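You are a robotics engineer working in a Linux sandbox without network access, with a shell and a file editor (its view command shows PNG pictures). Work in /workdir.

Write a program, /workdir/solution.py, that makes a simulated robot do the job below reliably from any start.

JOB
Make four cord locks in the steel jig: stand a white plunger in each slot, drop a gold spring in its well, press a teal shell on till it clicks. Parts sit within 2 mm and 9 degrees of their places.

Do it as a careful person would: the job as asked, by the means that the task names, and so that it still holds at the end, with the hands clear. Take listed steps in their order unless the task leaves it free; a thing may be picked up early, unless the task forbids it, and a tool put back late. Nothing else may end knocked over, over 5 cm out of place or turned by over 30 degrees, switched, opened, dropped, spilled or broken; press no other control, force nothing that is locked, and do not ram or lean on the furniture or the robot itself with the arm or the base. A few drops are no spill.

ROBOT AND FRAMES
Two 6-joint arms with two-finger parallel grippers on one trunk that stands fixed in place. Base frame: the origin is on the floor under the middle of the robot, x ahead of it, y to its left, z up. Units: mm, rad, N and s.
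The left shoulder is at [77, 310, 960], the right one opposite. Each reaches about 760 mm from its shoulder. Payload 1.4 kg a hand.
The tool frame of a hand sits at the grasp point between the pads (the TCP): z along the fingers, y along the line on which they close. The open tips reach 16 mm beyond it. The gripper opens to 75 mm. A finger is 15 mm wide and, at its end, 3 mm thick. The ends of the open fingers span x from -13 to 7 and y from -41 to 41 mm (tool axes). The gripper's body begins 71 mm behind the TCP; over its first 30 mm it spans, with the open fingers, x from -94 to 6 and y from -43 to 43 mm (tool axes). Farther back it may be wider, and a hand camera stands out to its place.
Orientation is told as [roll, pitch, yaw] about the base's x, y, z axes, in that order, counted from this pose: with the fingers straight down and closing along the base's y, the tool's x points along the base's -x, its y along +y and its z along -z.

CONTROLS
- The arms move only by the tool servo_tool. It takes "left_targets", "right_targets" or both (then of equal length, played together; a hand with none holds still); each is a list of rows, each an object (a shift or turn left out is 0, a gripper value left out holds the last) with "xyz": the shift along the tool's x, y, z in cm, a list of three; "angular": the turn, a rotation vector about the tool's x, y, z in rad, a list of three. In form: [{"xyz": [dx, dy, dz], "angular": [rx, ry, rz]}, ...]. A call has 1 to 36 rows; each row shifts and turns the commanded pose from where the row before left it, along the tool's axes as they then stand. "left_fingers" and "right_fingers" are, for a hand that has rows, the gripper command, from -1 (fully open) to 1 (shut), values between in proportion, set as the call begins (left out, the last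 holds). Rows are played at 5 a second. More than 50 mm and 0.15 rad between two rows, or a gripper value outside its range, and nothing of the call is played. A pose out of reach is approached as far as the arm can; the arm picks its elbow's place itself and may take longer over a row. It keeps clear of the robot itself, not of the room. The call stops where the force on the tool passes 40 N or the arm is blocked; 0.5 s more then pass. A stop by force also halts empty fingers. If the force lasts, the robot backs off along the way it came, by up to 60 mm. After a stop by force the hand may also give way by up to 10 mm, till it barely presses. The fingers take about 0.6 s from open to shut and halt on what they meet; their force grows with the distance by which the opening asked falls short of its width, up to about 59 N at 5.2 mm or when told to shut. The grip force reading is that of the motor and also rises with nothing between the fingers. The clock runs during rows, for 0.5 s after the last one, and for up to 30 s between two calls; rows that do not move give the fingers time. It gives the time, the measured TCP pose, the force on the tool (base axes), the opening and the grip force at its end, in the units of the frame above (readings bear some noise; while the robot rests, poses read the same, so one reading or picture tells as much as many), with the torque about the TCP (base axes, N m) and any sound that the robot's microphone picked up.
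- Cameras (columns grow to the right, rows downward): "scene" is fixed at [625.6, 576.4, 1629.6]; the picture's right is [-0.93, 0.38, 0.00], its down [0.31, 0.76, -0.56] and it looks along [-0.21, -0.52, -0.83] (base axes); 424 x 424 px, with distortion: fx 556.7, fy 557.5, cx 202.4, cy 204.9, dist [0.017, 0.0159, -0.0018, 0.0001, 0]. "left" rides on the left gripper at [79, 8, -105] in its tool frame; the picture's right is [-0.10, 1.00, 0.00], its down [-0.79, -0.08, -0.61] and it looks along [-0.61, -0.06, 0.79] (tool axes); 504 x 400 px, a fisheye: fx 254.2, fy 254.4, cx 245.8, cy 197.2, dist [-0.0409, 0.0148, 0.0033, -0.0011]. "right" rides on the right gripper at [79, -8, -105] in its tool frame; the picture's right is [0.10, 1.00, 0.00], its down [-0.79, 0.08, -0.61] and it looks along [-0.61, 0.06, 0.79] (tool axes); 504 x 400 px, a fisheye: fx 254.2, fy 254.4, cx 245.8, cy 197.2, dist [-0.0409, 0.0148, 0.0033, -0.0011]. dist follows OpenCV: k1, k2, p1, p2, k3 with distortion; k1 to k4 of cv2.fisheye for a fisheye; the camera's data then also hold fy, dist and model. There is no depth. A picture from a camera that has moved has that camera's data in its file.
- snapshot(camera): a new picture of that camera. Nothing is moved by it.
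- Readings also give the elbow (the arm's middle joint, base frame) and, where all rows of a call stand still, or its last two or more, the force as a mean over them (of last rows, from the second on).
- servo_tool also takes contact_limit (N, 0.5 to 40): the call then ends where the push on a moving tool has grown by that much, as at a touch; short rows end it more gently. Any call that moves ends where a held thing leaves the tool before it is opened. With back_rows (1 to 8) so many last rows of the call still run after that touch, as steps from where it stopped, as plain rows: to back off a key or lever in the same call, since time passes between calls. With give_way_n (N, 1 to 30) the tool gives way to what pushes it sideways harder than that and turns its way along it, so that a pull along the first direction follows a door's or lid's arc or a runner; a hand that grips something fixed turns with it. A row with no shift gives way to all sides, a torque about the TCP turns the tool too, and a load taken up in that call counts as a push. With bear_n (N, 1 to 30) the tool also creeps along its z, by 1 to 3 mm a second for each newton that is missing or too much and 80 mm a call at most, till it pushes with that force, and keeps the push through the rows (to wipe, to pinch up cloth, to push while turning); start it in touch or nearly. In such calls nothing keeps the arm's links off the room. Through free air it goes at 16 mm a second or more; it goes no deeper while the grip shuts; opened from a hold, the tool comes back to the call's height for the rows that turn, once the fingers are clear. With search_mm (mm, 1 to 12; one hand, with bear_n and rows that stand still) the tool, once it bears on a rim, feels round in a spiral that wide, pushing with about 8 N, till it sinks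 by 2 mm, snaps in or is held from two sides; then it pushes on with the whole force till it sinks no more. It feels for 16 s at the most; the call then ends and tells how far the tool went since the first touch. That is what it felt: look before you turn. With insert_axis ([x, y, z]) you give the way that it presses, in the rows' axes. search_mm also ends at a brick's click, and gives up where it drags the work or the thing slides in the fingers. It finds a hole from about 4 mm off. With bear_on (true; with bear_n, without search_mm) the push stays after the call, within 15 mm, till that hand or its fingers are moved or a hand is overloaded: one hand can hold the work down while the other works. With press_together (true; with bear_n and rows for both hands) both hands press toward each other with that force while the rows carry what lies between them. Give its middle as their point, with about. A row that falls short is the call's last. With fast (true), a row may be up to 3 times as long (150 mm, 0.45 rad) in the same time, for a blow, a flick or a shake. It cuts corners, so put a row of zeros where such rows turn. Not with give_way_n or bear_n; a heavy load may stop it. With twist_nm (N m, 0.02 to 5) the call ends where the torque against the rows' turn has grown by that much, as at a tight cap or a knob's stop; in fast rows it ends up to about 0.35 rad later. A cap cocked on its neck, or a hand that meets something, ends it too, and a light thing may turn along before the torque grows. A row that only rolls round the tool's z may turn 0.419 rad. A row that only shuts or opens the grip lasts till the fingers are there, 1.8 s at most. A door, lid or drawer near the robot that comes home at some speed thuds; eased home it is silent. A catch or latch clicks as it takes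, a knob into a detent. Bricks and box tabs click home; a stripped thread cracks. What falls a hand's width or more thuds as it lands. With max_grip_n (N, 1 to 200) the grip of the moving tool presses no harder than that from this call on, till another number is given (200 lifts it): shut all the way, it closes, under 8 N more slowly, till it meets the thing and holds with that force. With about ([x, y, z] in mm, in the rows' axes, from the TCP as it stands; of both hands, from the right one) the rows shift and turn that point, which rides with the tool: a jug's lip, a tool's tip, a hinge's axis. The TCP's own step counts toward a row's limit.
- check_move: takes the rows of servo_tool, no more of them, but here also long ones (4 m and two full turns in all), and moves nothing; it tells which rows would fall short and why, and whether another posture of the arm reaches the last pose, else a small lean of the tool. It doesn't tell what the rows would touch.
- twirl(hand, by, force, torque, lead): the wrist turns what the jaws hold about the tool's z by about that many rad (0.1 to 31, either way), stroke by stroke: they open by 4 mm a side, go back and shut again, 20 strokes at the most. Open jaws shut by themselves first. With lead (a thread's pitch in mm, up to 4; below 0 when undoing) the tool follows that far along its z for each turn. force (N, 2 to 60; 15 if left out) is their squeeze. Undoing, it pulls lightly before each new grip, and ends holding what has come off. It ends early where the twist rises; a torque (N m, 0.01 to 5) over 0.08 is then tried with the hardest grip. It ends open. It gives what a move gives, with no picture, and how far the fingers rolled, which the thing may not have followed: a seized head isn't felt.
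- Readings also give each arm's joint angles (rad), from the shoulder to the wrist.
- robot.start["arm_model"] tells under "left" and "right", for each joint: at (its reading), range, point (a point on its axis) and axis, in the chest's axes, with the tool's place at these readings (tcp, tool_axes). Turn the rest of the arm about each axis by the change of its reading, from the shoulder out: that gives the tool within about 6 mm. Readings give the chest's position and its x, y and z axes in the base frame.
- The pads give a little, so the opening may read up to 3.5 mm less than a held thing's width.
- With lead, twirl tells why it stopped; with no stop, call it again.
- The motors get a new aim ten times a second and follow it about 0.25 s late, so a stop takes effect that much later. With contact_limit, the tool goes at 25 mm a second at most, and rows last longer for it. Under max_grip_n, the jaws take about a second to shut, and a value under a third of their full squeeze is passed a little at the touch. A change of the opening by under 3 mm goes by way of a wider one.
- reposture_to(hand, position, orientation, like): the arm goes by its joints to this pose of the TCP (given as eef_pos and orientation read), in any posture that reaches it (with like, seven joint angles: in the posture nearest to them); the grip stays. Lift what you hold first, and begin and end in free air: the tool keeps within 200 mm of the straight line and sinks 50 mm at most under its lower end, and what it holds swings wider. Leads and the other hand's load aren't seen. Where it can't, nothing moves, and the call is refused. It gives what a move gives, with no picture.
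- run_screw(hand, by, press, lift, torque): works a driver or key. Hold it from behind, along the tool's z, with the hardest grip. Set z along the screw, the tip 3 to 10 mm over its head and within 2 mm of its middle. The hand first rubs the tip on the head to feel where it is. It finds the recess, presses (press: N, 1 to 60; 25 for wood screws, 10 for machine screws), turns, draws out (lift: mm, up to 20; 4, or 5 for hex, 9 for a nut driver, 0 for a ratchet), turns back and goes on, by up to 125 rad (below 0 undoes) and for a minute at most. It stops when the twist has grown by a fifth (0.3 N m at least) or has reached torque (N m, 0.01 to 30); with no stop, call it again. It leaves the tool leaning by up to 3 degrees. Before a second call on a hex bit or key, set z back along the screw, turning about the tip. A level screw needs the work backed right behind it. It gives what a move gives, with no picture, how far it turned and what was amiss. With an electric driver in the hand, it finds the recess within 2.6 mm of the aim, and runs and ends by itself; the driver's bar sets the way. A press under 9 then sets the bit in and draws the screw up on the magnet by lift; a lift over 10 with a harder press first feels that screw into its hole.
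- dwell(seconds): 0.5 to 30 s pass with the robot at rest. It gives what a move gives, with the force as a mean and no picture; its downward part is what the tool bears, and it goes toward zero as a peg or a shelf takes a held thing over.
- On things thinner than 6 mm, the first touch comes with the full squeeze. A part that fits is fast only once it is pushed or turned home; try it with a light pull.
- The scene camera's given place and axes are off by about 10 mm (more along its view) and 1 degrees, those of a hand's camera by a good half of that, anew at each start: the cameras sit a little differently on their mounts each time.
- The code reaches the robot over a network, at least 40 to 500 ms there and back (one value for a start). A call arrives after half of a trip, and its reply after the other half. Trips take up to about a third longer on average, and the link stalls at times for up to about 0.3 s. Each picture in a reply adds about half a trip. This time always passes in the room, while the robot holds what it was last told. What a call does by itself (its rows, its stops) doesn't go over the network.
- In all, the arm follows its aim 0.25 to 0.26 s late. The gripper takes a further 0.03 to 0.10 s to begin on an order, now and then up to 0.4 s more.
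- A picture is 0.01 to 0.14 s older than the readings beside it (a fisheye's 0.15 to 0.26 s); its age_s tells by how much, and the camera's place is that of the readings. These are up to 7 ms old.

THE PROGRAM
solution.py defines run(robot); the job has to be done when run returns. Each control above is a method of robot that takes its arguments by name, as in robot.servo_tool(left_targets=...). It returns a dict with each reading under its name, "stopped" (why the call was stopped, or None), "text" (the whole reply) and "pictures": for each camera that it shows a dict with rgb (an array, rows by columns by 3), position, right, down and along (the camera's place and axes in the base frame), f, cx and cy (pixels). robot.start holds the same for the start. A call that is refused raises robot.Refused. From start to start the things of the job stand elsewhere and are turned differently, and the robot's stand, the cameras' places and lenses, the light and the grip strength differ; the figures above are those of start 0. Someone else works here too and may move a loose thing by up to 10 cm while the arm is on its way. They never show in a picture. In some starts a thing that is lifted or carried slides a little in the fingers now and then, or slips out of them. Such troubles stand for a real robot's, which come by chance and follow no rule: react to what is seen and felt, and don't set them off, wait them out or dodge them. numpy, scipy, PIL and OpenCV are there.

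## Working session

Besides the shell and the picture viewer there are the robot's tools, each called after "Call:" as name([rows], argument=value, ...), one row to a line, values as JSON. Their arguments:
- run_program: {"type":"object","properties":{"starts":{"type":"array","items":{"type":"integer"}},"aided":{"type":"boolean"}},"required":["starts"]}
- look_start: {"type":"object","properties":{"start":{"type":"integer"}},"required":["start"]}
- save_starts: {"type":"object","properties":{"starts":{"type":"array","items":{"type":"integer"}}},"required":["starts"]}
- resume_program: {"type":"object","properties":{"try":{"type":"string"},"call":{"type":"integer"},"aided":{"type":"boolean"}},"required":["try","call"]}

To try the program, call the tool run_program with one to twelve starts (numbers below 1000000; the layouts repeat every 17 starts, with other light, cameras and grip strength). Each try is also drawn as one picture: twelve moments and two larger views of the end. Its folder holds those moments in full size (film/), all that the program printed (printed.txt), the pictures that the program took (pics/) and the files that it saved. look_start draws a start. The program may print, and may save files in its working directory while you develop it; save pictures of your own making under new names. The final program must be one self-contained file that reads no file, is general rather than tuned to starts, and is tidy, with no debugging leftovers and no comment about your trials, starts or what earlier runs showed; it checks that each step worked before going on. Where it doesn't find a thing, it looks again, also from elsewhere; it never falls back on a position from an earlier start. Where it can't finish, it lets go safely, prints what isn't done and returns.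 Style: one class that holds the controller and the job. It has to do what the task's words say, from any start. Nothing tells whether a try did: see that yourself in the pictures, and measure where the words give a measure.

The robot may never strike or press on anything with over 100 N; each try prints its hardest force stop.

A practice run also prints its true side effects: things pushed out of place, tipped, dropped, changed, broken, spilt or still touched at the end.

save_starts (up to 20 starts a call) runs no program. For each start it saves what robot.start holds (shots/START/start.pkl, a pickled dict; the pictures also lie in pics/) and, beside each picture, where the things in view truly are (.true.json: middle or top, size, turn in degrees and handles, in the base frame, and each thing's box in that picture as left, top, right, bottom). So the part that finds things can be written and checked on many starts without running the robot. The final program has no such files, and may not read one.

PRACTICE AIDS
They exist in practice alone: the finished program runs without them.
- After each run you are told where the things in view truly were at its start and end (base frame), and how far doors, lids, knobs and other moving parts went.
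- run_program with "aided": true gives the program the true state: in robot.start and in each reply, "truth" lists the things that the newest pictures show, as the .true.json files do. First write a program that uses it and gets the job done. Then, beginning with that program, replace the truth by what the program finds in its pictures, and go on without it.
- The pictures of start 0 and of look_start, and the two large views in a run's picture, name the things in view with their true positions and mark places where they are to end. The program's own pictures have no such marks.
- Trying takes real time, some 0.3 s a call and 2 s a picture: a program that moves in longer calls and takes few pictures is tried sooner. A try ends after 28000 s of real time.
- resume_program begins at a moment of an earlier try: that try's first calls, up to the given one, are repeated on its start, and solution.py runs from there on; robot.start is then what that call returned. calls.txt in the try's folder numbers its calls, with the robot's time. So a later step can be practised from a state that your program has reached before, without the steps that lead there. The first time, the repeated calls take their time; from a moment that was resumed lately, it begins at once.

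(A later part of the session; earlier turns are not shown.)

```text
    77 l t 90.5 [362.6, -25.1, 867.0] F [-2.4, 2.5, -0.4] op 5.0 54.1  
  look 78 l jig jig:0.97/0.3 spr:0.95/0.5 she:0.93/0.7 0.1s foot [-72.44   3.19  80.87] ERR plunger [-0.69 -0.14 -0.03] true [362.0, -33.0, 851.0] -90.0 0
    79 l t 92.0 [363.9, -23.8, 809.4] F [-0.3, 1.3, 0.1] op 5.0 53.8  
  look 80 l jig jig:0.96/1.0 spr:0.96/0.7 0.1s foot [-70.47   1.31  22.94] ERR plunger [ 0.45 -0.29  0.04] true [364.0, -30.0, 793.0] -90.0 0
    81 l t 93.5 [365.9, -21.0, 794.2] F [-1.3, 0.8, 0.8] op 5.0 53.9  
    82 l t 94.5 [365.8, -22.6, 789.0] F [0.7, -0.9, 0.4] op 5.0 54.0  
    83 l t 95.2 [365.4, -22.8, 788.8] F [0.7, -0.4, 0.7] op 5.0 53.9  
  look 84 l jig jig:0.98/1.7 spr:0.99/0.8 0.1s foot [-68.75  -0.53   2.01] ERR plunger [-0.24  0.57  0.11] true [365.0, -29.0, 772.0] -90.0 0
    85 l t 96.3 [365.6, -23.5, 789.5] F [-1.4, 2.2, -0.8] op 5.0 54.2  
    86 l t 97.1 [364.8, -22.0, 788.4] F [2.0, -2.4, -1.2] op 5.0 53.6  
    87 l t 97.9 [365.0, -22.0, 788.5] F [-0.5, -0.7, -1.5] op 5.0 54.2  
    88 l t 98.7 [365.9, -22.9, 789.6] F [-1.8, 1.7, -0.2] op 5.0 53.9  
    89 l t 99.5 [364.3, -23.1, 789.5] F [2.5, -1.6, -1.0] op 5.0 54.0  
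    90 l t 100.2 [364.8, -22.9, 789.8] F [3.7, -3.6, -0.9] op 5.0 54.1  
  look 91 l jig jig!:0.59/1.5 spr:0.99/1.4 0.3s foot [-68.72  -0.17   2.78] ERR plunger [ 0.74  0.21 -0.12] true [365.0, -28.0, 773.0] -90.0 0
  look 92 l jig jig!:0.00/1.1 spr:0.99/1.2 0.3s foot [-68.38  -0.04   2.71] ERR plunger [ 0.41  0.08 -0.19] true [365.0, -28.0, 773.0] -90.0 0
Traceback (most recent call last):
  File "solution.py", line 968, in run
    try: go(J, r)
         ~~^^^^^^
  File "solution.py", line 973, in go
    def go(J,r): J.assemble()
                 ~~~~~~~~~~^^
  File "solution.py", line 913, in assemble
    self.fit_part(grip.hand, slot)
    ~~~~~~~~~~~~~^^^^^^^^^^^^^^^^^
  File "solution.py", line 835, in fit_part
    self.align(hand, "jig", lambda: target(start + 3, offset), 0.45)
    ~~~~~~~~~~^^^^^^^^^^^^^^^^^^^^^^^^^^^^^^^^^^^^^^^^^^^^^^^^^^^^^^
  File "solution.py", line 666, in align
    view = self.watch(hand, name)
  File "solution.py", line 677, in watch
    raise Setback(f"the {name} fixture is not where it was")
<run_path>.Setback: the jig fixture is not where it was

END stages [0, 1, 0, 0] calls 93

start 11: the program ran to its end; ended at 32 s after 18 calls; force stops 0; side effects: none; picture: runs/009_start11/film.png
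truly, at the start (base frame, mm): steel jig middle [515.0, -60.0, 750.0], turned -90.0 degrees; white plunger middle [453.0, 138.0, 762.0], turned -72.0 degrees; white plunger middle [472.0, 81.0, 762.0], turned -72.0 degrees; white plunger middle [499.0, 153.0, 762.0], turned -72.0 degrees; white plunger middle [518.0, 96.0, 762.0], turned -72.0 degrees; teal shell middle [558.0, -228.0, 763.0], turned -111.0 degrees; teal shell middle [537.0, -284.0, 763.0], turned -111.0 degrees; teal shell middle [603.0, -245.0, 763.0], turned -111.0 degrees; teal shell middle [582.0, -301.0, 763.0], turned -111.0 degrees; finished teal lock middle [395.0, -220.0, 746.0], turned -78.0 degrees; spring holder middle [426.0, -114.0, 749.0], turned -108.0 degrees; narrow yellow prong middle [368.0, 513.0, 745.0], turned -94.0 degrees; shell holder middle [570.0, -264.0, 749.0], turned -111.0 degrees; plunger holder middle [485.0, 117.0, 749.0], turned -72.0 degrees; lid middle [660.0, 0.0, 799.0], turned 98.0 degrees
truly, at the end (base frame, mm): steel jig middle [515.0, -60.0, 750.0], turned -90.0 degrees; white plunger middle [453.0, 138.0, 762.0], turned -72.0 degrees; white plunger middle [472.0, 81.0, 762.0], turned -72.0 degrees; white plunger middle [499.0, 153.0, 762.0], turned -72.0 degrees; white plunger middle [518.0, 96.0, 762.0], turned -72.0 degrees; teal shell middle [558.0, -228.0, 763.0], turned -111.0 degrees; teal shell middle [537.0, -284.0, 763.0], turned -111.0 degrees; teal shell middle [603.0, -245.0, 763.0], turned -111.0 degrees; teal shell middle [582.0, -301.0, 763.0], turned -111.0 degrees; spring holder middle [426.0, -114.0, 749.0], turned -108.0 degrees; narrow yellow prong middle [368.0, 513.0, 745.0], turned -94.0 degrees; finished teal lock middle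 [395.0, -220.0, 746.0], turned -78.0 degrees; plunger holder middle [485.0, 117.0, 749.0], turned -72.0 degrees; shell holder middle [570.0, -264.0, 749.0], turned -111.0 degrees; lid middle [660.0, 0.0, 799.0], turned 98.0 degrees; lidded box for finished locks middle [660.0, 0.0, 770.0], turned 98.0 degrees
    1 r t 2.0 [259.7, -458.6, 981.9] F [1.3, 0.2, -0.4] op 75.0 0.1  
    2 l t 3.9 [297.8, 280.1, 899.6] F [2.1, -0.5, 0.4] op 12.0 0.0  
    4 l t 5.8 [401.1, 200.2, 880.8] F [-3.0, 0.7, -0.9] op 12.0 0.1  
    6 l t 7.8 [332.5, 61.0, 881.1] F [-1.4, 1.4, -0.6] op 12.0 0.1  
    8 l t 10.3 [261.1, 60.2, 898.4] F [1.9, -1.9, 0.3] op 12.0 0.0  
  look 0 l None  2.5s 
  look 3 l None plu:0.97/0.5 3.0s 
  look 5 l None plu:0.87/1.2 jig:0.92/0.7 spr:0.90/0.3 1.8s 
  look 7 l None plu:0.96/2.0 spr!:0.35/1.4 jig:0.93/0.9 0.9s 
  look 9 l None jig:0.83/1.3 spr:0.92/1.0 0.9s 
    10 l t 22.9 [262.2, 465.8, 976.9] F [-0.7, -0.9, -1.3] op 12.0 0.2  
    11 r t 25.0 [299.8, -280.4, 900.8] F [1.2, 0.2, -0.2] op 12.2 0.1  
    13 r t 26.8 [401.3, -198.2, 880.9] F [-1.9, -0.5, -0.2] op 12.2 0.1  
    15 r t 28.9 [330.6, -58.0, 880.0] F [-1.9, -2.4, -0.4] op 12.2 0.1  
    17 r t 31.4 [261.5, -59.4, 899.5] F [1.8, 0.1, 0.3] op 12.2 0.1  
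  look 0 r None jig:0.90/0.4 0.8s 
  look 12 r None jig:0.94/0.5 spr:0.89/0.7 1.1s 
  look 14 r None jig:0.97/1.0 spr:0.92/0.6 plu:0.95/0.7 1.0s 
  look 16 r None spr:0.96/1.2 jig:0.94/0.9 0.9s 
  look 18 r None plu:0.97/0.6 jig:0.89/0.6 spr:0.92/0.6 1.0s 
Traceback (most recent call last):
  File "solution.py", line 968, in run
    try: go(J, r)
         ~~^^^^^^
  File "solution.py", line 973, in go
    def go(J,r): J.assemble()
                 ~~~~~~~~~~^^
  File "solution.py", line 903, in assemble
    self.survey()
    ~~~~~~~~~~~^^
  File "solution.py", line 770, in survey
    raise Setback(f"not found: {sorted(missing)}")
<run_path>.Setback: not found: ['shell']

END stages [0, 0, 0, 0] calls 19

start 12: the program ran to its end; ended at 369 s after 318 calls; force stops 0; side effects: none; picture: runs/009_start12/film.png
truly, at the start (base frame, mm): steel jig middle [415.0, 90.0, 750.0], turned -90.0 degrees; white plunger middle [320.0, 319.0, 762.0], turned -106.0 degrees; white plunger middle [304.0, 261.0, 762.0], turned -106.0 degrees; white plunger middle [366.0, 305.0, 762.0], turned -106.0 degrees; white plunger middle [350.0, 248.0, 762.0], turned -106.0 degrees; teal shell middle [447.0, -99.0, 763.0], turned -79.0 degrees; teal shell middle [459.0, -158.0, 763.0], turned -79.0 degrees; teal shell middle [494.0, -89.0, 763.0], turned -79.0 degrees; teal shell middle [506.0, -148.0, 763.0], turned -79.0 degrees; finished teal lock middle [295.0, -70.0, 746.0], turned -78.0 degrees; spring holder middle [342.0, 117.0, 749.0], turned -79.0 degrees; plunger holder middle [335.0, 283.0, 749.0], turned -106.0 degrees; lid middle [560.0, 150.0, 799.0], turned 98.0 degrees; shell holder middle [477.0, -123.0, 749.0], turned -79.0 degrees;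 lidded box for finished locks middle [560.0, 150.0, 770.0], turned 98.0 degrees; ink pad middle [620.0, -150.0, 748.0], turned 90.0 degrees
truly, at the end (base frame, mm): steel jig middle [415.0, 90.0, 750.0], turned -90.0 degrees; white plunger middle [415.0, 159.0, 765.0], turned 90.0 degrees; white plunger middle [415.0, 67.0, 765.0], turned 90.0 degrees; white plunger middle [415.0, 113.0, 765.0], turned 90.0 degrees; white plunger middle [415.0, 21.0, 765.0], turned 90.0 degrees; gold spring middle [415.0, 21.0, 771.0], turned -59.0 degrees; teal shell middle [447.0, -99.0, 763.0], turned -79.0 degrees; teal shell middle [459.0, -158.0, 763.0], turned -79.0 degrees; teal shell middle [494.0, -89.0, 763.0], turned -79.0 degrees; teal shell middle [506.0, -148.0, 763.0], turned -79.0 degrees; shell holder middle [477.0, -123.0, 749.0], turned -79.0 degrees; ink pad middle [620.0, -150.0, 748.0], turned 90.0 degrees; finished teal lock middle [295.0, -70.0, 746.0], turned -78.0 degrees; CHECKED stamp middle [690.0, -30.0, 779.0], turned 100.0 degrees; lid middle [560.0, 150.0, 799.0], turned 98.0 degrees; lidded box for finished locks middle [560.0, 150.0, 770.0], turned 98.0 degrees
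, 24.0, 806.0] -60.0 0
    300 r t 345.6 [414.0, 15.5, 808.3] F [-0.1, -0.4, 1.1] op 2.5 59.1  
    301 r t 346.6 [414.8, 14.9, 801.6] F [-0.1, -0.9, 1.1] op 2.5 59.0  
    302 r t 347.5 [415.9, 15.9, 801.0] F [-1.8, -1.9, -0.5] op 2.5 58.9  
    303 r t 348.3 [414.2, 15.3, 800.1] F [1.4, 2.8, -0.4] op 2.5 58.7  
    304 r t 349.2 [415.5, 16.3, 802.5] F [-1.2, -0.7, -0.5] op 2.5 58.4  
    305 r t 350.0 [415.4, 15.7, 802.5] F [1.7, 2.5, -0.7] op 2.5 58.6  
  look 306 r jig jig:0.85/2.0 spr:0.94/0.9 she!:0.00/0.8 plu:0.97/0.3 0.2s foot [-68.94   0.85  16.11] ERR spring [ 0.13 -0.08  0.71] true [414.0, 21.0, 784.0] -60.0 0
    307 r t 351.3 [416.2, 15.8, 802.9] F [-1.7, -0.8, -1.3] op 2.5 59.4  
  look 308 r jig jig:0.86/1.4 spr:0.94/0.9 she!:0.00/0.8 plu:0.97/0.3 0.3s foot [-68.47   0.11  17.04] ERR spring [-0.44 -0.26  0.64] true [415.0, 22.0, 785.0] -60.0 0
    309 r t 353.9 [416.0, 16.2, 794.0] F [0.2, -0.6, 0.9] op 2.5 59.4  
  look 310 r jig jig:0.83/1.1 spr:0.94/0.6 she!:0.00/0.8 plu:0.97/0.3 0.4s foot [-68.29  -0.2    8.45] ERR spring [-0.11 -0.35  1.05] true [415.0, 22.0, 776.0] -60.0 0
    311 r t 356.1 [415.8, 16.2, 793.5] F [-0.3, 0.5, 0.7] op 11.4 0.1  
    312 r t 358.0 [415.3, 15.5, 811.0] F [0.5, 0.0, -1.4] op 11.4 0.0  
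  look 313 r jig jig:0.83/1.7 spr:0.96/0.7 she!:0.24/1.0 plu:0.99/0.4 0.3s [('lunger', [415.0, 21.0, 765.0], 90.0, 0), ('spring', [415.0, 21.0, 771.0], -59.0, 0)]
PLAN ('shell', [0, 1, 2, 3]) (namespace(hand='left', endwise=False, tilt=0.44, cost=0.1458), 2, 2) 0.7s
    314 r t 360.2 [415.4, 15.2, 834.8] F [0.7, -0.2, -1.7] op 11.4 0.0  
    315 r t 361.1 [413.5, 15.2, 867.0] F [1.5, 1.6, -1.3] op 11.4 0.0  
    316 r t 364.8 [255.5, -463.1, 977.7] F [1.9, -1.6, 0.5] op 11.4 0.1  
    317 l t 369.1 [484.2, -76.7, 880.2] F [-4.0, 3.1, -0.1] op 21.9 0.1  
  look 318 l shell she!:0.65/8.1 0.2s 
Traceback (most recent call last):
  File "solution.py", line 968, in run
    try: go(J, r)
         ~~^^^^^^
  File "solution.py", line 973, in go
    def go(J,r): J.assemble()
                 ~~~~~~~~~~^^
  File "solution.py", line 912, in assemble
    self.pick(name, grip, pocket)
    ~~~~~~~~~^^^^^^^^^^^^^^^^^^^^
  File "solution.py", line 791, in pick
    self.arrive(hand, name, target, opening=span + 11)
    ~~~~~~~~~~~^^^^^^^^^^^^^^^^^^^^^^^^^^^^^^^^^^^^^^^
  File "solution.py", line 779, in arrive
    raise Setback(f"the {name} fixture has moved")
<run_path>.Setback: the shell fixture has moved

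END stages [2, 2, 2, 2] calls 319

start 14: the program ran to its end; ended at 520 s after 464 calls; force stops 0; side effects: none; picture: runs/009_start14/film.png
truly, at the start (base frame, mm): steel jig middle [616.0, -130.0, 750.0], turned -1.0 degrees; white plunger middle [476.0, 114.0, 762.0], turned -76.0 degrees; white plunger middle [491.0, 56.0, 762.0], turned -76.0 degrees; white plunger middle [523.0, 126.0, 762.0], turned -76.0 degrees; white plunger middle [538.0, 67.0, 762.0], turned -76.0 degrees; gold spring middle [465.0, -164.0, 760.0], turned -70.0 degrees; teal shell middle [566.0, -240.0, 763.0], turned -113.0 degrees; teal shell middle [543.0, -296.0, 763.0], turned -113.0 degrees; teal shell middle [610.0, -259.0, 763.0], turned -113.0 degrees; teal shell middle [587.0, -314.0, 763.0], turned -113.0 degrees; finished teal lock middle [445.0, -220.0, 746.0], turned -78.0 degrees; narrow yellow prong middle [418.0, 513.0, 745.0], turned -94.0 degrees; shell holder middle [576.0, -277.0, 749.0], turned -113.0 degrees; spring holder middle [474.0, -111.0, 749.0], turned -100.0 degrees; plunger holder middle [507.0, 91.0, 749.0], turned -76.0 degrees
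truly, at the end (base frame, mm): steel jig middle [616.0, -130.0, 750.0], turned -1.0 degrees; white plunger middle [639.0, -130.0, 765.0], turned 179.0 degrees; white plunger middle [593.0, -130.0, 765.0], turned 179.0 degrees; white plunger middle [521.0, 126.0, 762.0], turned -75.0 degrees; white plunger middle [547.0, -129.0, 765.0], turned -1.0 degrees; teal shell middle [593.0, -130.0, 773.0], turned 179.0 degrees; teal shell middle [539.0, -295.0, 763.0], turned -116.0 degrees; teal shell middle [639.0, -130.0, 773.0], turned 178.0 degrees; teal shell middle [587.0, -314.0, 763.0], turned -113.0 degrees; shell holder middle [576.0, -277.0, 749.0], turned -113.0 degrees; finished teal lock middle [445.0, -220.0, 746.0], turned -78.0 degrees; spring holder middle [474.0, -111.0, 749.0], turned -100.0 degrees; ink pad middle [770.0, -300.0, 748.0], turned 90.0 degrees; narrow yellow prong middle [418.0, 513.0, 745.0], turned -94.0 degrees; CHECKED stamp middle [840.0, -180.0, 779.0], turned 100.0 degrees; lid middle [710.0, 0.0, 799.0], turned 98.0 degrees
 (namespace(hand='right', endwise=False, tilt=0.26, cost=0.0162), 1, 0) 0.2s
    448 r t 502.2 [594.2, -130.5, 830.0] F [-2.2, -1.2, -1.2] op 19.0 0.0  
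    449 r t 503.2 [591.7, -128.7, 862.9] F [-3.0, -0.9, -1.6] op 19.0 0.1  
    450 r t 506.3 [540.8, -297.0, 866.9] F [0.3, 0.1, -1.1] op 22.1 0.1  
  look 451 r shell she:0.99/0.8 jig:0.89/0.8 spr:0.95/0.2 0.1s 
    452 r t 508.1 [539.4, -297.7, 802.8] F [-0.5, 0.8, 0.3] op 22.1 0.1  
  look 453 r shell she:0.99/1.7 spr:0.95/0.9 0.1s 
    454 r t 509.9 [540.4, -295.9, 790.5] F [-3.4, 0.1, 0.1] op 22.1 0.1  
    455 r t 511.1 [540.5, -296.3, 779.3] F [-4.0, 0.2, 0.4] op 22.1 0.0  
    456 r t 512.1 [541.3, -297.6, 779.6] F [-3.7, -0.7, 0.6] op 22.1 0.0  
  look 457 r shell she:1.00/0.6 spr:0.99/0.7 0.1s 
    458 r t 514.2 [541.7, -296.5, 779.8] F [-0.6, -0.2, 0.0] op 9.7 54.2  
  look 459 r shell she:1.00/1.6 spr:0.99/0.5 0.1s 
    460 r t 516.3 [541.7, -296.1, 792.6] F [0.0, -0.2, -0.2] op 9.7 53.9  
  look 461 r shell she:1.00/1.3 spr:0.99/0.4 0.1s foot [-30.53  23.58   6.11] ERR shell [ 0.27 -0.28  1.11] true [542.0, -296.0, 775.0] -113.0 0
    462 r t 517.8 [543.1, -295.2, 818.0] F [-1.8, -1.1, -1.6] op 9.7 53.7  
    463 r t 518.9 [542.8, -293.9, 863.4] F [0.2, -1.1, -1.1] op 0.1 41.2  
    464 r t 520.0 [541.6, -290.6, 863.2] F [3.8, 0.7, -0.2] op 0.1 41.4 stopped in row 2 (right hand): the held thing left the tool; the commanded pose is now the measured one 
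Traceback (most recent call last):
  File "solution.py", line 968, in run
    try: go(J, r)
         ~~^^^^^^
  File "solution.py", line 973, in go
    def go(J,r): J.assemble()
                 ~~~~~~~~~~^^
  File "solution.py", line 913, in assemble
    self.fit_part(grip.hand, slot)
    ~~~~~~~~~~~~~^^^^^^^^^^^^^^^^^
  File "solution.py", line 829, in fit_part
    self.arrive(hand, "jig", lambda: target(start))
    ~~~~~~~~~~~^^^^^^^^^^^^^^^^^^^^^^^^^^^^^^^^^^^^
  File "solution.py", line 775, in arrive
    self.go(hand, self.overhead(hand, target()), opening=opening)
    ~~~~~~~^^^^^^^^^^^^^^^^^^^^^^^^^^^^^^^^^^^^^^^^^^^^^^^^^^^^^^
  File "solution.py", line 642, in go
    self.play(hand, poses, **options)
    ~~~~~~~~~^^^^^^^^^^^^^^^^^^^^^^^^
  File "solution.py", line 614, in play
    raise Setback(f"the {hand} arm was stopped: {self.reading['stopped']}")
<run_path>.Setback: the right arm was stopped: stopped in row 2 (right hand): the held thing left the tool; the commanded pose is now the measured one

END stages [2, 3, 3, 0] calls 465

start 16: the program ran to its end; ended at 306 s after 280 calls; force stops 0; side effects: lk spring1 is still touched; picture: runs/009_start16/film.png
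truly, at the start (base frame, mm): steel jig middle [515.0, -10.0, 750.0], turned -90.0 degrees; white plunger middle [392.0, 215.0, 762.0], turned -113.0 degrees; white plunger middle [369.0, 160.0, 762.0], turned -113.0 degrees; white plunger middle [437.0, 197.0, 762.0], turned -113.0 degrees; white plunger middle [414.0, 141.0, 762.0], turned -113.0 degrees; teal shell middle [484.0, -205.0, 763.0], turned -66.0 degrees; teal shell middle [509.0, -260.0, 763.0], turned -66.0 degrees; teal shell middle [527.0, -185.0, 763.0], turned -66.0 degrees; teal shell middle [552.0, -240.0, 763.0], turned -66.0 degrees; finished teal lock middle [395.0, -170.0, 746.0], turned -78.0 degrees; shell holder middle [518.0, -223.0, 749.0], turned -66.0 degrees; narrow yellow prong middle [368.0, 563.0, 745.0], turned -94.0 degrees; spring holder middle [395.0, 9.0, 749.0], turned -69.0 degrees; plunger holder middle [403.0, 178.0, 749.0], turned -113.0 degrees; lid middle [660.0, 50.0, 799.0], turned 98.0 degrees
truly, at the end (base frame, mm): steel jig middle [515.0, -10.0, 750.0], turned -90.0 degrees; white plunger middle [515.0, 13.0, 765.0], turned 91.0 degrees; gold spring middle [509.0, 18.0, 844.0], turned 90.0 degrees; white plunger middle [515.0, -79.0, 765.0], turned -90.0 degrees; gold spring middle [389.0, 26.0, 760.0], turned -179.0 degrees; white plunger middle [515.0, 59.0, 765.0], turned 91.0 degrees; gold spring middle [402.0, -8.0, 760.0], turned -109.0 degrees; white plunger middle [515.0, -33.0, 765.0], turned -89.0 degrees; teal shell middle [484.0, -205.0, 763.0], turned -66.0 degrees; teal shell middle [509.0, -260.0, 763.0], turned -66.0 degrees; teal shell middle [527.0, -185.0, 763.0], turned -66.0 degrees; teal shell middle [552.0, -240.0, 763.0],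 turned -66.0 degrees; spring holder middle [395.0, 9.0, 749.0], turned -69.0 degrees; lid middle [660.0, 50.0, 799.0], turned 98.0 degrees; lidded box for finished locks middle [660.0, 50.0, 770.0], turned 98.0 degrees; plunger holder middle [403.0, 178.0, 749.0], turned -113.0 degrees
33.0, 765.0], -89.0, 0)]
PLAN ('spring', [0, 2, 3]) (namespace(hand='left', endwise=False, tilt=0.26, cost=0.0162), 3, 2) 1.9s
    259 r t 282.2 [512.6, -25.2, 838.8] F [-0.1, 0.1, -0.6] op 11.7 0.0  
    260 r t 283.0 [513.9, -22.5, 872.0] F [-2.8, -2.3, -0.6] op 11.7 0.0  
    261 r t 286.7 [273.3, -463.6, 975.6] F [2.8, -0.8, 0.3] op 11.7 0.0  
    262 l t 290.2 [374.7, 51.4, 870.0] F [-1.6, 1.9, -0.6] op 14.2 0.0  
  look 263 l spring spr:0.97/1.0 plu:0.98/1.5 jig:0.96/0.5 0.2s 
    264 l t 291.8 [375.1, 50.6, 798.3] F [-2.6, 2.3, 0.1] op 14.2 0.1  
  look 265 l spring spr:0.95/1.5 plu:0.97/1.5 jig:0.95/0.4 0.2s 
    266 l t 293.1 [375.2, 49.7, 792.2] F [0.5, 0.7, 2.0] op 14.2 0.1  
    267 l t 294.3 [374.2, 50.1, 781.8] F [0.4, 0.5, 1.0] op 14.2 0.0  
    268 l t 295.2 [374.2, 50.3, 780.5] F [-1.0, 0.0, 0.8] op 14.2 0.0  
    269 l t 296.0 [375.8, 49.2, 781.0] F [-2.2, 1.8, 0.6] op 14.2 0.1  
    270 l t 296.8 [375.6, 48.8, 781.1] F [-0.8, 0.2, 0.0] op 14.2 0.1  
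    271 l t 297.7 [375.5, 49.5, 781.1] F [1.2, -1.1, 0.0] op 14.2 0.1  
  look 272 l spring spr:0.94/1.7 plu:1.00/1.1 jig:0.96/0.2 0.2s 
    273 l t 299.6 [375.4, 49.3, 781.0] F [-0.4, 0.6, 0.7] op 2.2 53.0  
  look 274 l spring spr:0.94/1.4 plu:1.00/1.1 jig:0.93/0.4 0.2s 
    275 l t 301.7 [376.2, 49.7, 794.9] F [0.9, -0.8, -1.1] op 2.2 52.7  
  look 276 l spring spr:0.97/1.4 plu:1.00/1.3 jig:0.83/0.3 0.2s foot [54.1  -0.51  8.18] ERR spring [-0.19  0.73  1.18] true [376.0, 59.0, 773.0] 111.0 0
    277 l t 303.1 [376.6, 49.5, 820.0] F [0.5, -0.1, -2.6] op 2.2 53.1  
    278 l t 304.1 [376.0, 49.9, 871.1] F [-0.6, 0.5, -1.4] op 2.2 52.7  
    279 l t 305.8 [518.2, 5.0, 877.4] F [-4.9, 3.2, -0.5] op 2.2 52.9  
  look 280 l jig jig!:0.52/13.2 spr!:0.13/4.2 she!:0.31/0.7 0.6s foot [22.91 -4.28 86.1 ] ERR spring [11.49  4.29 13.7 ] true [508.0, 18.0, 841.0] 90.0 2
Traceback (most recent call last):
  File "solution.py", line 968, in run
    try: go(J, r)
         ~~^^^^^^
  File "solution.py", line 973, in go
    def go(J,r): J.assemble()
                 ~~~~~~~~~~^^
  File "solution.py", line 913, in assemble
    self.fit_part(grip.hand, slot)
    ~~~~~~~~~~~~~^^^^^^^^^^^^^^^^^
  File "solution.py", line 829, in fit_part
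    self.arrive(hand, "jig", lambda: target(start))
    ~~~~~~~~~~~^^^^^^^^^^^^^^^^^^^^^^^^^^^^^^^^^^^^
  File "solution.py", line 779, in arrive
    raise Setback(f"the {name} fixture has moved")
<run_path>.Setback: the jig fixture has moved

END stages [1, 2, 1, 1] calls 281
```

```bash
cd /workdir; ls; cat build.sh mk.sh; wc -l src/*; cat src/a_head.py src/b_core.py
```

```text
build.sh
dev.py
ev.py
ev2.py
job.py
kin.py
lay.py
lay2.py
mk.sh
mont.py
off.py
pics
reach.py
runs
shots
solution.py
src
start0
t1.py
t10.py
t11.py
t12.py
t13.py
t14.py
t2.py
t3.py
t4.py
t5.py
t6.py
t7.py
t8.py
t9.py
v1.py
v2.py
v3.py
v4.py
vis.py
x1.py
x2.py
x3.py
xbase.py
xcommon.py
cd /workdir; cat src/[a-y]_*.py > job.py
cd /workdir; sh build.sh; cat job.py dev.py $1 > solution.py; python3 -c "import ast;ast.parse(open('solution.py').read())"; python3 -m pyflakes job.py 2>/dev/null
  148 src/a_head.py
  114 src/b_core.py
  126 src/c_vision.py
  101 src/d_filter.py
  108 src/e_search.py
  108 src/f_motion.py
   47 src/g_plan.py
  163 src/h_steps.py
  915 total
"""Assemble four cord locks in the steel jig, guided by the hand cameras.

Lengths are in mm and angles in rad. A pose is a pair (position, 3x3 axes). "Read" poses are what
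the motors report; "true" poses are the filter's estimate of where the hand really is.
"""
from itertools import permutations
from types import SimpleNamespace

import cv2
import numpy as np
from scipy import ndimage
from scipy.spatial.transform import Rotation

HANDS = ("left", "right")
SIDE = {"left": 1.0, "right": -1.0}
JOINTS = [0, 1, 3, 4, 5, 6]
UP = np.array([0.0, 0.0, 1.0])
FINGERS_DOWN = np.diag([-1.0, 1.0, -1.0])
MAX_OPENING = 75.0
TIP = 16.0  # how far the fingertips reach beyond the TCP
GRIP = np.array([1.0, 0.0, 13.0])  # the point between the fingertips by which a part is held
TRAVEL = 128.0  # height of the TCP over the table between fixtures
TILTS = (0.17, 0.26, 0.35, 0.44, 0.53, 0.61, 0.68)  # tilting the fingers outward lengthens the reach
TABLE_GUESS = 740.0  # only the starting value of the filter

# Length, width, height, and the places of the slots or pockets.
POCKETS = [(x, y) for x in (-30.0, 30.0) for y in (-24.0, 24.0)]
FIXTURES = {
    "jig": (188.0, 44.0, 20.6, [(x, 0.0) for x in (-69.0, -23.0, 23.0, 69.0)]),
    "plunger": (110.0, 84.0, 18.0, POCKETS),
    "spring": (140.0, 30.0, 18.0, [(x, 0.0) for x in (-54.0, -18.0, 18.0, 54.0)]),
    "shell": (110.0, 84.0, 18.0, POCKETS),
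}

# Length, width and height of a part, and the depth of its pocket.
PARTS = {"plunger": (26.0, 6.0, 19.0, 6.0), "spring": (4.0, 4.0, 16.0, 6.0), "shell": (35.0, 11.0, 24.0, 7.0)}
SEATED = {"plunger": -5.5, "spring": 2.4, "shell": 0.2}  # height of a fitted part's foot over the jig's top
ENTRY = {"plunger": 0.0, "spring": 13.5, "shell": 18.4}  # the same height where it begins to go on
GRIP_HEIGHT = {"plunger": 14.0, "spring": 13.5, "shell": 18.0}  # where a part is held, over its foot
PECKS = ((0, 0), (0, 0), (0, 0.9), (0, -0.9), (1.5, 0), (-1.5, 0), (0, 1.8), (0, -1.8))  # aims along and across a slot
LOOKOUTS = ((300, 280, 900, 0.2), (400, 200, 880, 0.0), (330, 60, 880, -0.5), (260, 60, 900, 0.3))  # for the left hand
SLOT = (28.5, 8.5)  # mouth of a slot in the jig
SIGHT = 480.0  # farthest distance at which a fixture is measured

# A fixture's top edges, foot edges and slot edges: their weights, and by how many pixels blur and
# glare may shift them outward, all alike and side by side.
EDGE_WEIGHT = (1.0, 0.1, 0.5)
EDGE_BIAS = ((0.4, 0.15), (0.5, 0.5), (0.5, 0.4))

# Filter state: for each arm its camera mount, joint offsets, sag and a local remainder;
# then x, y and yaw of each fixture, and the table's height.
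ARM_SPREAD = np.r_[[2.0] * 3, [0.008] * 3, [0.03] * 6, [0.01] * 4, [0.8] * 3, [0.004] * 3]
ARM_STATE = {"left": np.arange(0, 22), "right": np.arange(22, 44)}
FIXTURE_STATE = {name: np.arange(44 + 3 * i, 47 + 3 * i) for i, name in enumerate(FIXTURES)}
TABLE_STATE = 56


def turn(vector):
    """Rotation matrix of a rotation vector."""
    return cv2.Rodrigues(np.asarray(vector, float))[0]


def turn_of(matrix):
    """Rotation vector of a rotation matrix."""
    return Rotation.from_matrix(matrix).as_rotvec()


def tool_axes(heading, tilt=0.0):
    """Fingers down, the camera looking toward heading, the tips swung that way by tilt."""
    return turn(heading * UP) @ turn([0.0, -tilt, 0.0]) @ FINGERS_DOWN


def grip_pose(point, heading, tilt):
    """The tool's pose that has its gripping point here."""
    axes = tool_axes(heading, tilt)
    return point - axes @ GRIP, axes


def raised(pose, height):
    return pose[0] + height * UP, pose[1]


def unit(vectors):
    return vectors / (np.linalg.norm(vectors, axis=-1, keepdims=True) + 1e-12)


def compose(frame, pose):
    """A pose that is told in a frame, in that frame's own surroundings."""
    return frame[0] + frame[1] @ pose[0], frame[1] @ pose[1]


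def relative(pose, frame):
    """A pose told in another pose's frame."""
    return frame[1].T @ (pose[0] - frame[0]), frame[1].T @ pose[1]


def distance(pose, other):
    """How far apart two poses are, with a turn counted at a lever of 200 mm."""
    return np.linalg.norm(pose[0] - other[0]) + 200 * np.linalg.norm(turn_of(pose[1] @ other[1].T))


def outline(length, width, step=4.0):
    """Points on a level rectangle about the origin, with their tangents and outward normals."""
    points, tangents, normals = [], [], []
    for axis, half, offset in ((0, length / 2, width / 2), (1, width / 2, length / 2)):
        for sign in (-1.0, 1.0):
            tangent, normal = np.eye(3)[axis], sign * np.eye(3)[1 - axis]
            for along in np.linspace(2 - half, half - 2, max(2, int(2 * half / step))):
                points.append(along * tangent + offset * normal)
                tangents.append(tangent)
                normals.append(normal)
    return np.array(points), np.array(tangents), np.array(normals)


def finger_thickness(z):
    """Thickness of a finger's front face at the tool's z."""
    return np.interp(z, [-55.0, -13.0, TIP], [24.4, 6.5, 1.3])


def sample(image, pixels):
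    """Bilinear samples of an image at an array of (column, row) pairs."""
    flat = np.asarray(pixels, np.float32).reshape(-1, pixels.shape[-2], 2)
    values = cv2.remap(image, flat[..., 0], flat[..., 1], cv2.INTER_LINEAR, borderMode=cv2.BORDER_REPLICATE)
    return values.reshape(pixels.shape[:-1] + image.shape[2:])


def edge_field(image, blur):
    """Doubled direction of the colour edges as two channels; weak edges count less."""
    smooth = cv2.GaussianBlur(image, (0, 0), blur)
    gx, gy = (cv2.Sobel(smooth, cv2.CV_32F, dx, 1 - dx) / 8 for dx in (1, 0))
    xx, yy, xy = (gx * gx).sum(-1), (gy * gy).sum(-1), (gx * gy).sum(-1)
    return np.stack([xx - yy, 2 * xy], -1) / (xx + yy + 30.0)[..., None]


def part_colour(name, colours, plate):
    """Which of these colours may be the named part's, seen against a plate of that colour."""
    red, green, blue = np.moveaxis(colours * (plate.mean() + 20) / (plate + 20), -1, 0)
    if name == "shell":
        return (green > 1.3 * red + 10) & (blue > red + 8) & (green > 0.8 * blue)
    if name == "spring":
        return (green > 1.25 * blue + 8) & (red > 0.9 * green) & (green > 0.68 * red)
    return (np.minimum(red, blue) > plate.mean() + 20) & (blue > 0.7 * red)


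class Setback(Exception):
    """A step that did not work out."""


class CordLockJob:
    def __init__(self, robot):
        self.robot = robot
        self.reading = robot.start
        self.arms = {hand: self.build_arm(hand) for hand in HANDS}
        self.state = np.zeros(TABLE_STATE + 1)
        self.state[TABLE_STATE] = TABLE_GUESS
        self.spread = np.diag(np.r_[ARM_SPREAD, ARM_SPREAD, np.ones(12), 6.0] ** 2)
        self.found = set()
        self.stages = [0] * 4
        self.stock = {name: [0, 1, 2, 3] for name in PARTS}

    # ---------------------------------------------------------------- kinematics

    def build_arm(self, hand):
        start = self.robot.start
        model, chest = start["arm_model"][hand], np.array(start["chest position"])
        arm = SimpleNamespace(
            at=np.array(model["at"])[JOINTS], limits=np.array(model["range"])[JOINTS],
            points=np.array(model["point"])[JOINTS] + chest, axes=unit(np.array(model["axis"])[JOINTS]),
            tool=(np.array(model["tcp"]) + chest, Rotation.from_matrix(np.array(model["tool_axes"]).T).as_matrix()))
        (tcp, axes), joint_axes, arm.upright = self.chain(arm, np.array([0, 0, 1, 1, 1, 0]) * np.pi / 2)
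        arm.signs = np.sign([joint_axes[0, 2], joint_axes[4, 0], joint_axes[5, 2]])
        arm.wrist = axes.T @ (np.r_[arm.upright[5, :2], arm.upright[4, 2]] - tcp)
        arm.held = arm.last_view = None
        arm.command = position, axes = self.read_pose(hand)
        picture = start["pictures"][hand]
        camera_axes = Rotation.from_matrix(np.array([picture[key] for key in ("right", "down", "along")]).T)
        arm.mount = axes.T @ (picture["position"] - position), axes.T @ camera_axes.as_matrix()
        return arm

    @staticmethod
    def chain(arm, angles):
        """The tool's pose at these joint angles, with each joint's axis and a point on it."""
        axes, shift, joint_axes, points = np.eye(3), np.zeros(3), [], []
        for axis, point, change in zip(arm.axes, arm.points, angles - arm.at):
            joint_axes.append(axes @ axis)
            points.append(axes @ point + shift)
            step = turn(axis * change)
            shift, axes = shift + axes @ (point - step @ point), axes @ step
        return (axes @ arm.tool[0] + shift, axes @ arm.tool[1]), np.array(joint_axes), np.array(points)

    def solve(self, hand, pose):
        """Joint angles for a pose, and the margin (rad) to the nearest limit; below 0 if out of reach."""
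        arm = self.arms[hand]
        base, shoulder, elbow, wrist, knuckle = arm.upright[:5]
        centre = pose[0] + pose[1] @ arm.wrist - base
        azimuth = np.arctan2(centre[1], centre[0])
        pitch, roll, spin = Rotation.from_matrix(turn(-azimuth * UP) @ pose[1] @ FINGERS_DOWN).as_euler("YXZ")
        drop, forearm = wrist[2] - knuckle[2], wrist - elbow
        out = np.hypot(*centre[:2]) - (shoulder[0] - base[0]) + drop * np.sin(pitch)
        up = centre[2] + base[2] - shoulder[2] + drop * np.cos(pitch)
        upper, lower = elbow[2] - shoulder[2], np.linalg.norm(forearm)
        cosine = (out ** 2 + up ** 2 - upper ** 2 - lower ** 2) / (2 * upper * lower)
        bend = np.arccos(np.clip(cosine, -1, 1))
        lean = np.arctan2(out, up) - np.arctan2(lower * np.sin(bend), upper + lower * np.cos(bend))
        fold = bend + np.arctan2(forearm[2], forearm[0])
        angles = np.array([azimuth * arm.signs[0], lean, fold, np.pi + pitch - lean - fold,
                           np.pi / 2 + roll * arm.signs[1], spin * arm.signs[2]])
        straight = (bend - 0.15) / 2 if cosine < 1 else -0.075 - (cosine - 1)
        return angles, min(straight, np.min(angles - arm.limits[:, 0]) - 0.03, np.min(arm.limits[:, 1] - angles) - 0.03)

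    def read_pose(self, hand):
        axes = Rotation.from_euler("xyz", self.reading[hand + "_orientation"]).as_matrix() @ FINGERS_DOWN
        return np.array(self.reading[hand + "_eef_pos"], float), axes

    def posture(self, hand, read):
        """Joint angles of a read pose, and the weight's leverage on the four joints that sag."""
        angles = self.solve(hand, read)[0]
        (tcp, axes), joint_axes, points = self.chain(self.arms[hand], angles)
        weights = ((points[2], 1.5, 2), (points[3], 1.0, 3), (tcp + axes @ [-44.0, 0.0, -120.0], 1.0, 6))
        levers = [sum(mass * (centre - points[j]) for centre, mass, link in weights if link > j) for j in range(1, 5)]
        return angles, (np.cross(levers, -UP) * joint_axes[1:5]).sum(1) / 100

    def tool_at(self, hand, posture, state):
        """True pose of the tool in a posture, for one value of the filter's state."""
        errors = state[ARM_STATE[hand]]
        angles = posture[0] + errors[6:12] + np.r_[0, errors[12:16] * posture[1], 0]
        position, axes = compose(self.chain(self.arms[hand], angles)[0], (errors[:3], turn(errors[3:6])))
        return position + errors[16:19], turn(errors[19:22]) @ axes

    def camera_at(self, hand, posture, state):
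        return compose(self.tool_at(hand, posture, state), self.arms[hand].mount)

    def true_pose(self, hand, read=None):
        return self.tool_at(hand, self.posture(hand, read or self.read_pose(hand)), self.state)

    def read_for(self, hand, true):
        """What the motors will read when the tool truly has this pose."""
        read = true
        for _ in range(4):
            position, axes = self.true_pose(hand, read)
            model_position, model_axes = self.chain(self.arms[hand], self.solve(hand, read)[0])[0]
            read = model_position + true[0] - position, true[1] @ axes.T @ model_axes
        return read

    # ---------------------------------------------------------------- fixtures

    def fixture_pose(self, name, state=None):
        """Middle of a fixture's top face, and its axes."""
        state = self.state if state is None else state
        x, y, yaw = state[FIXTURE_STATE[name]]
        return np.array([x, y, state[TABLE_STATE] + FIXTURES[name][2]]), turn(yaw * UP)

    def seat(self, name, index, height=0.0):
        """The point this high over the mouth of a slot or pocket."""
        centre, axes = self.fixture_pose(name)
        return centre + axes @ np.r_[FIXTURES[name][3][index], height]

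    def loosen(self, name, shift, angle):
        """Allow for a fixture having been nudged."""
        index = FIXTURE_STATE[name]
        self.spread[index, index] += np.array([shift, shift, angle]) ** 2
```

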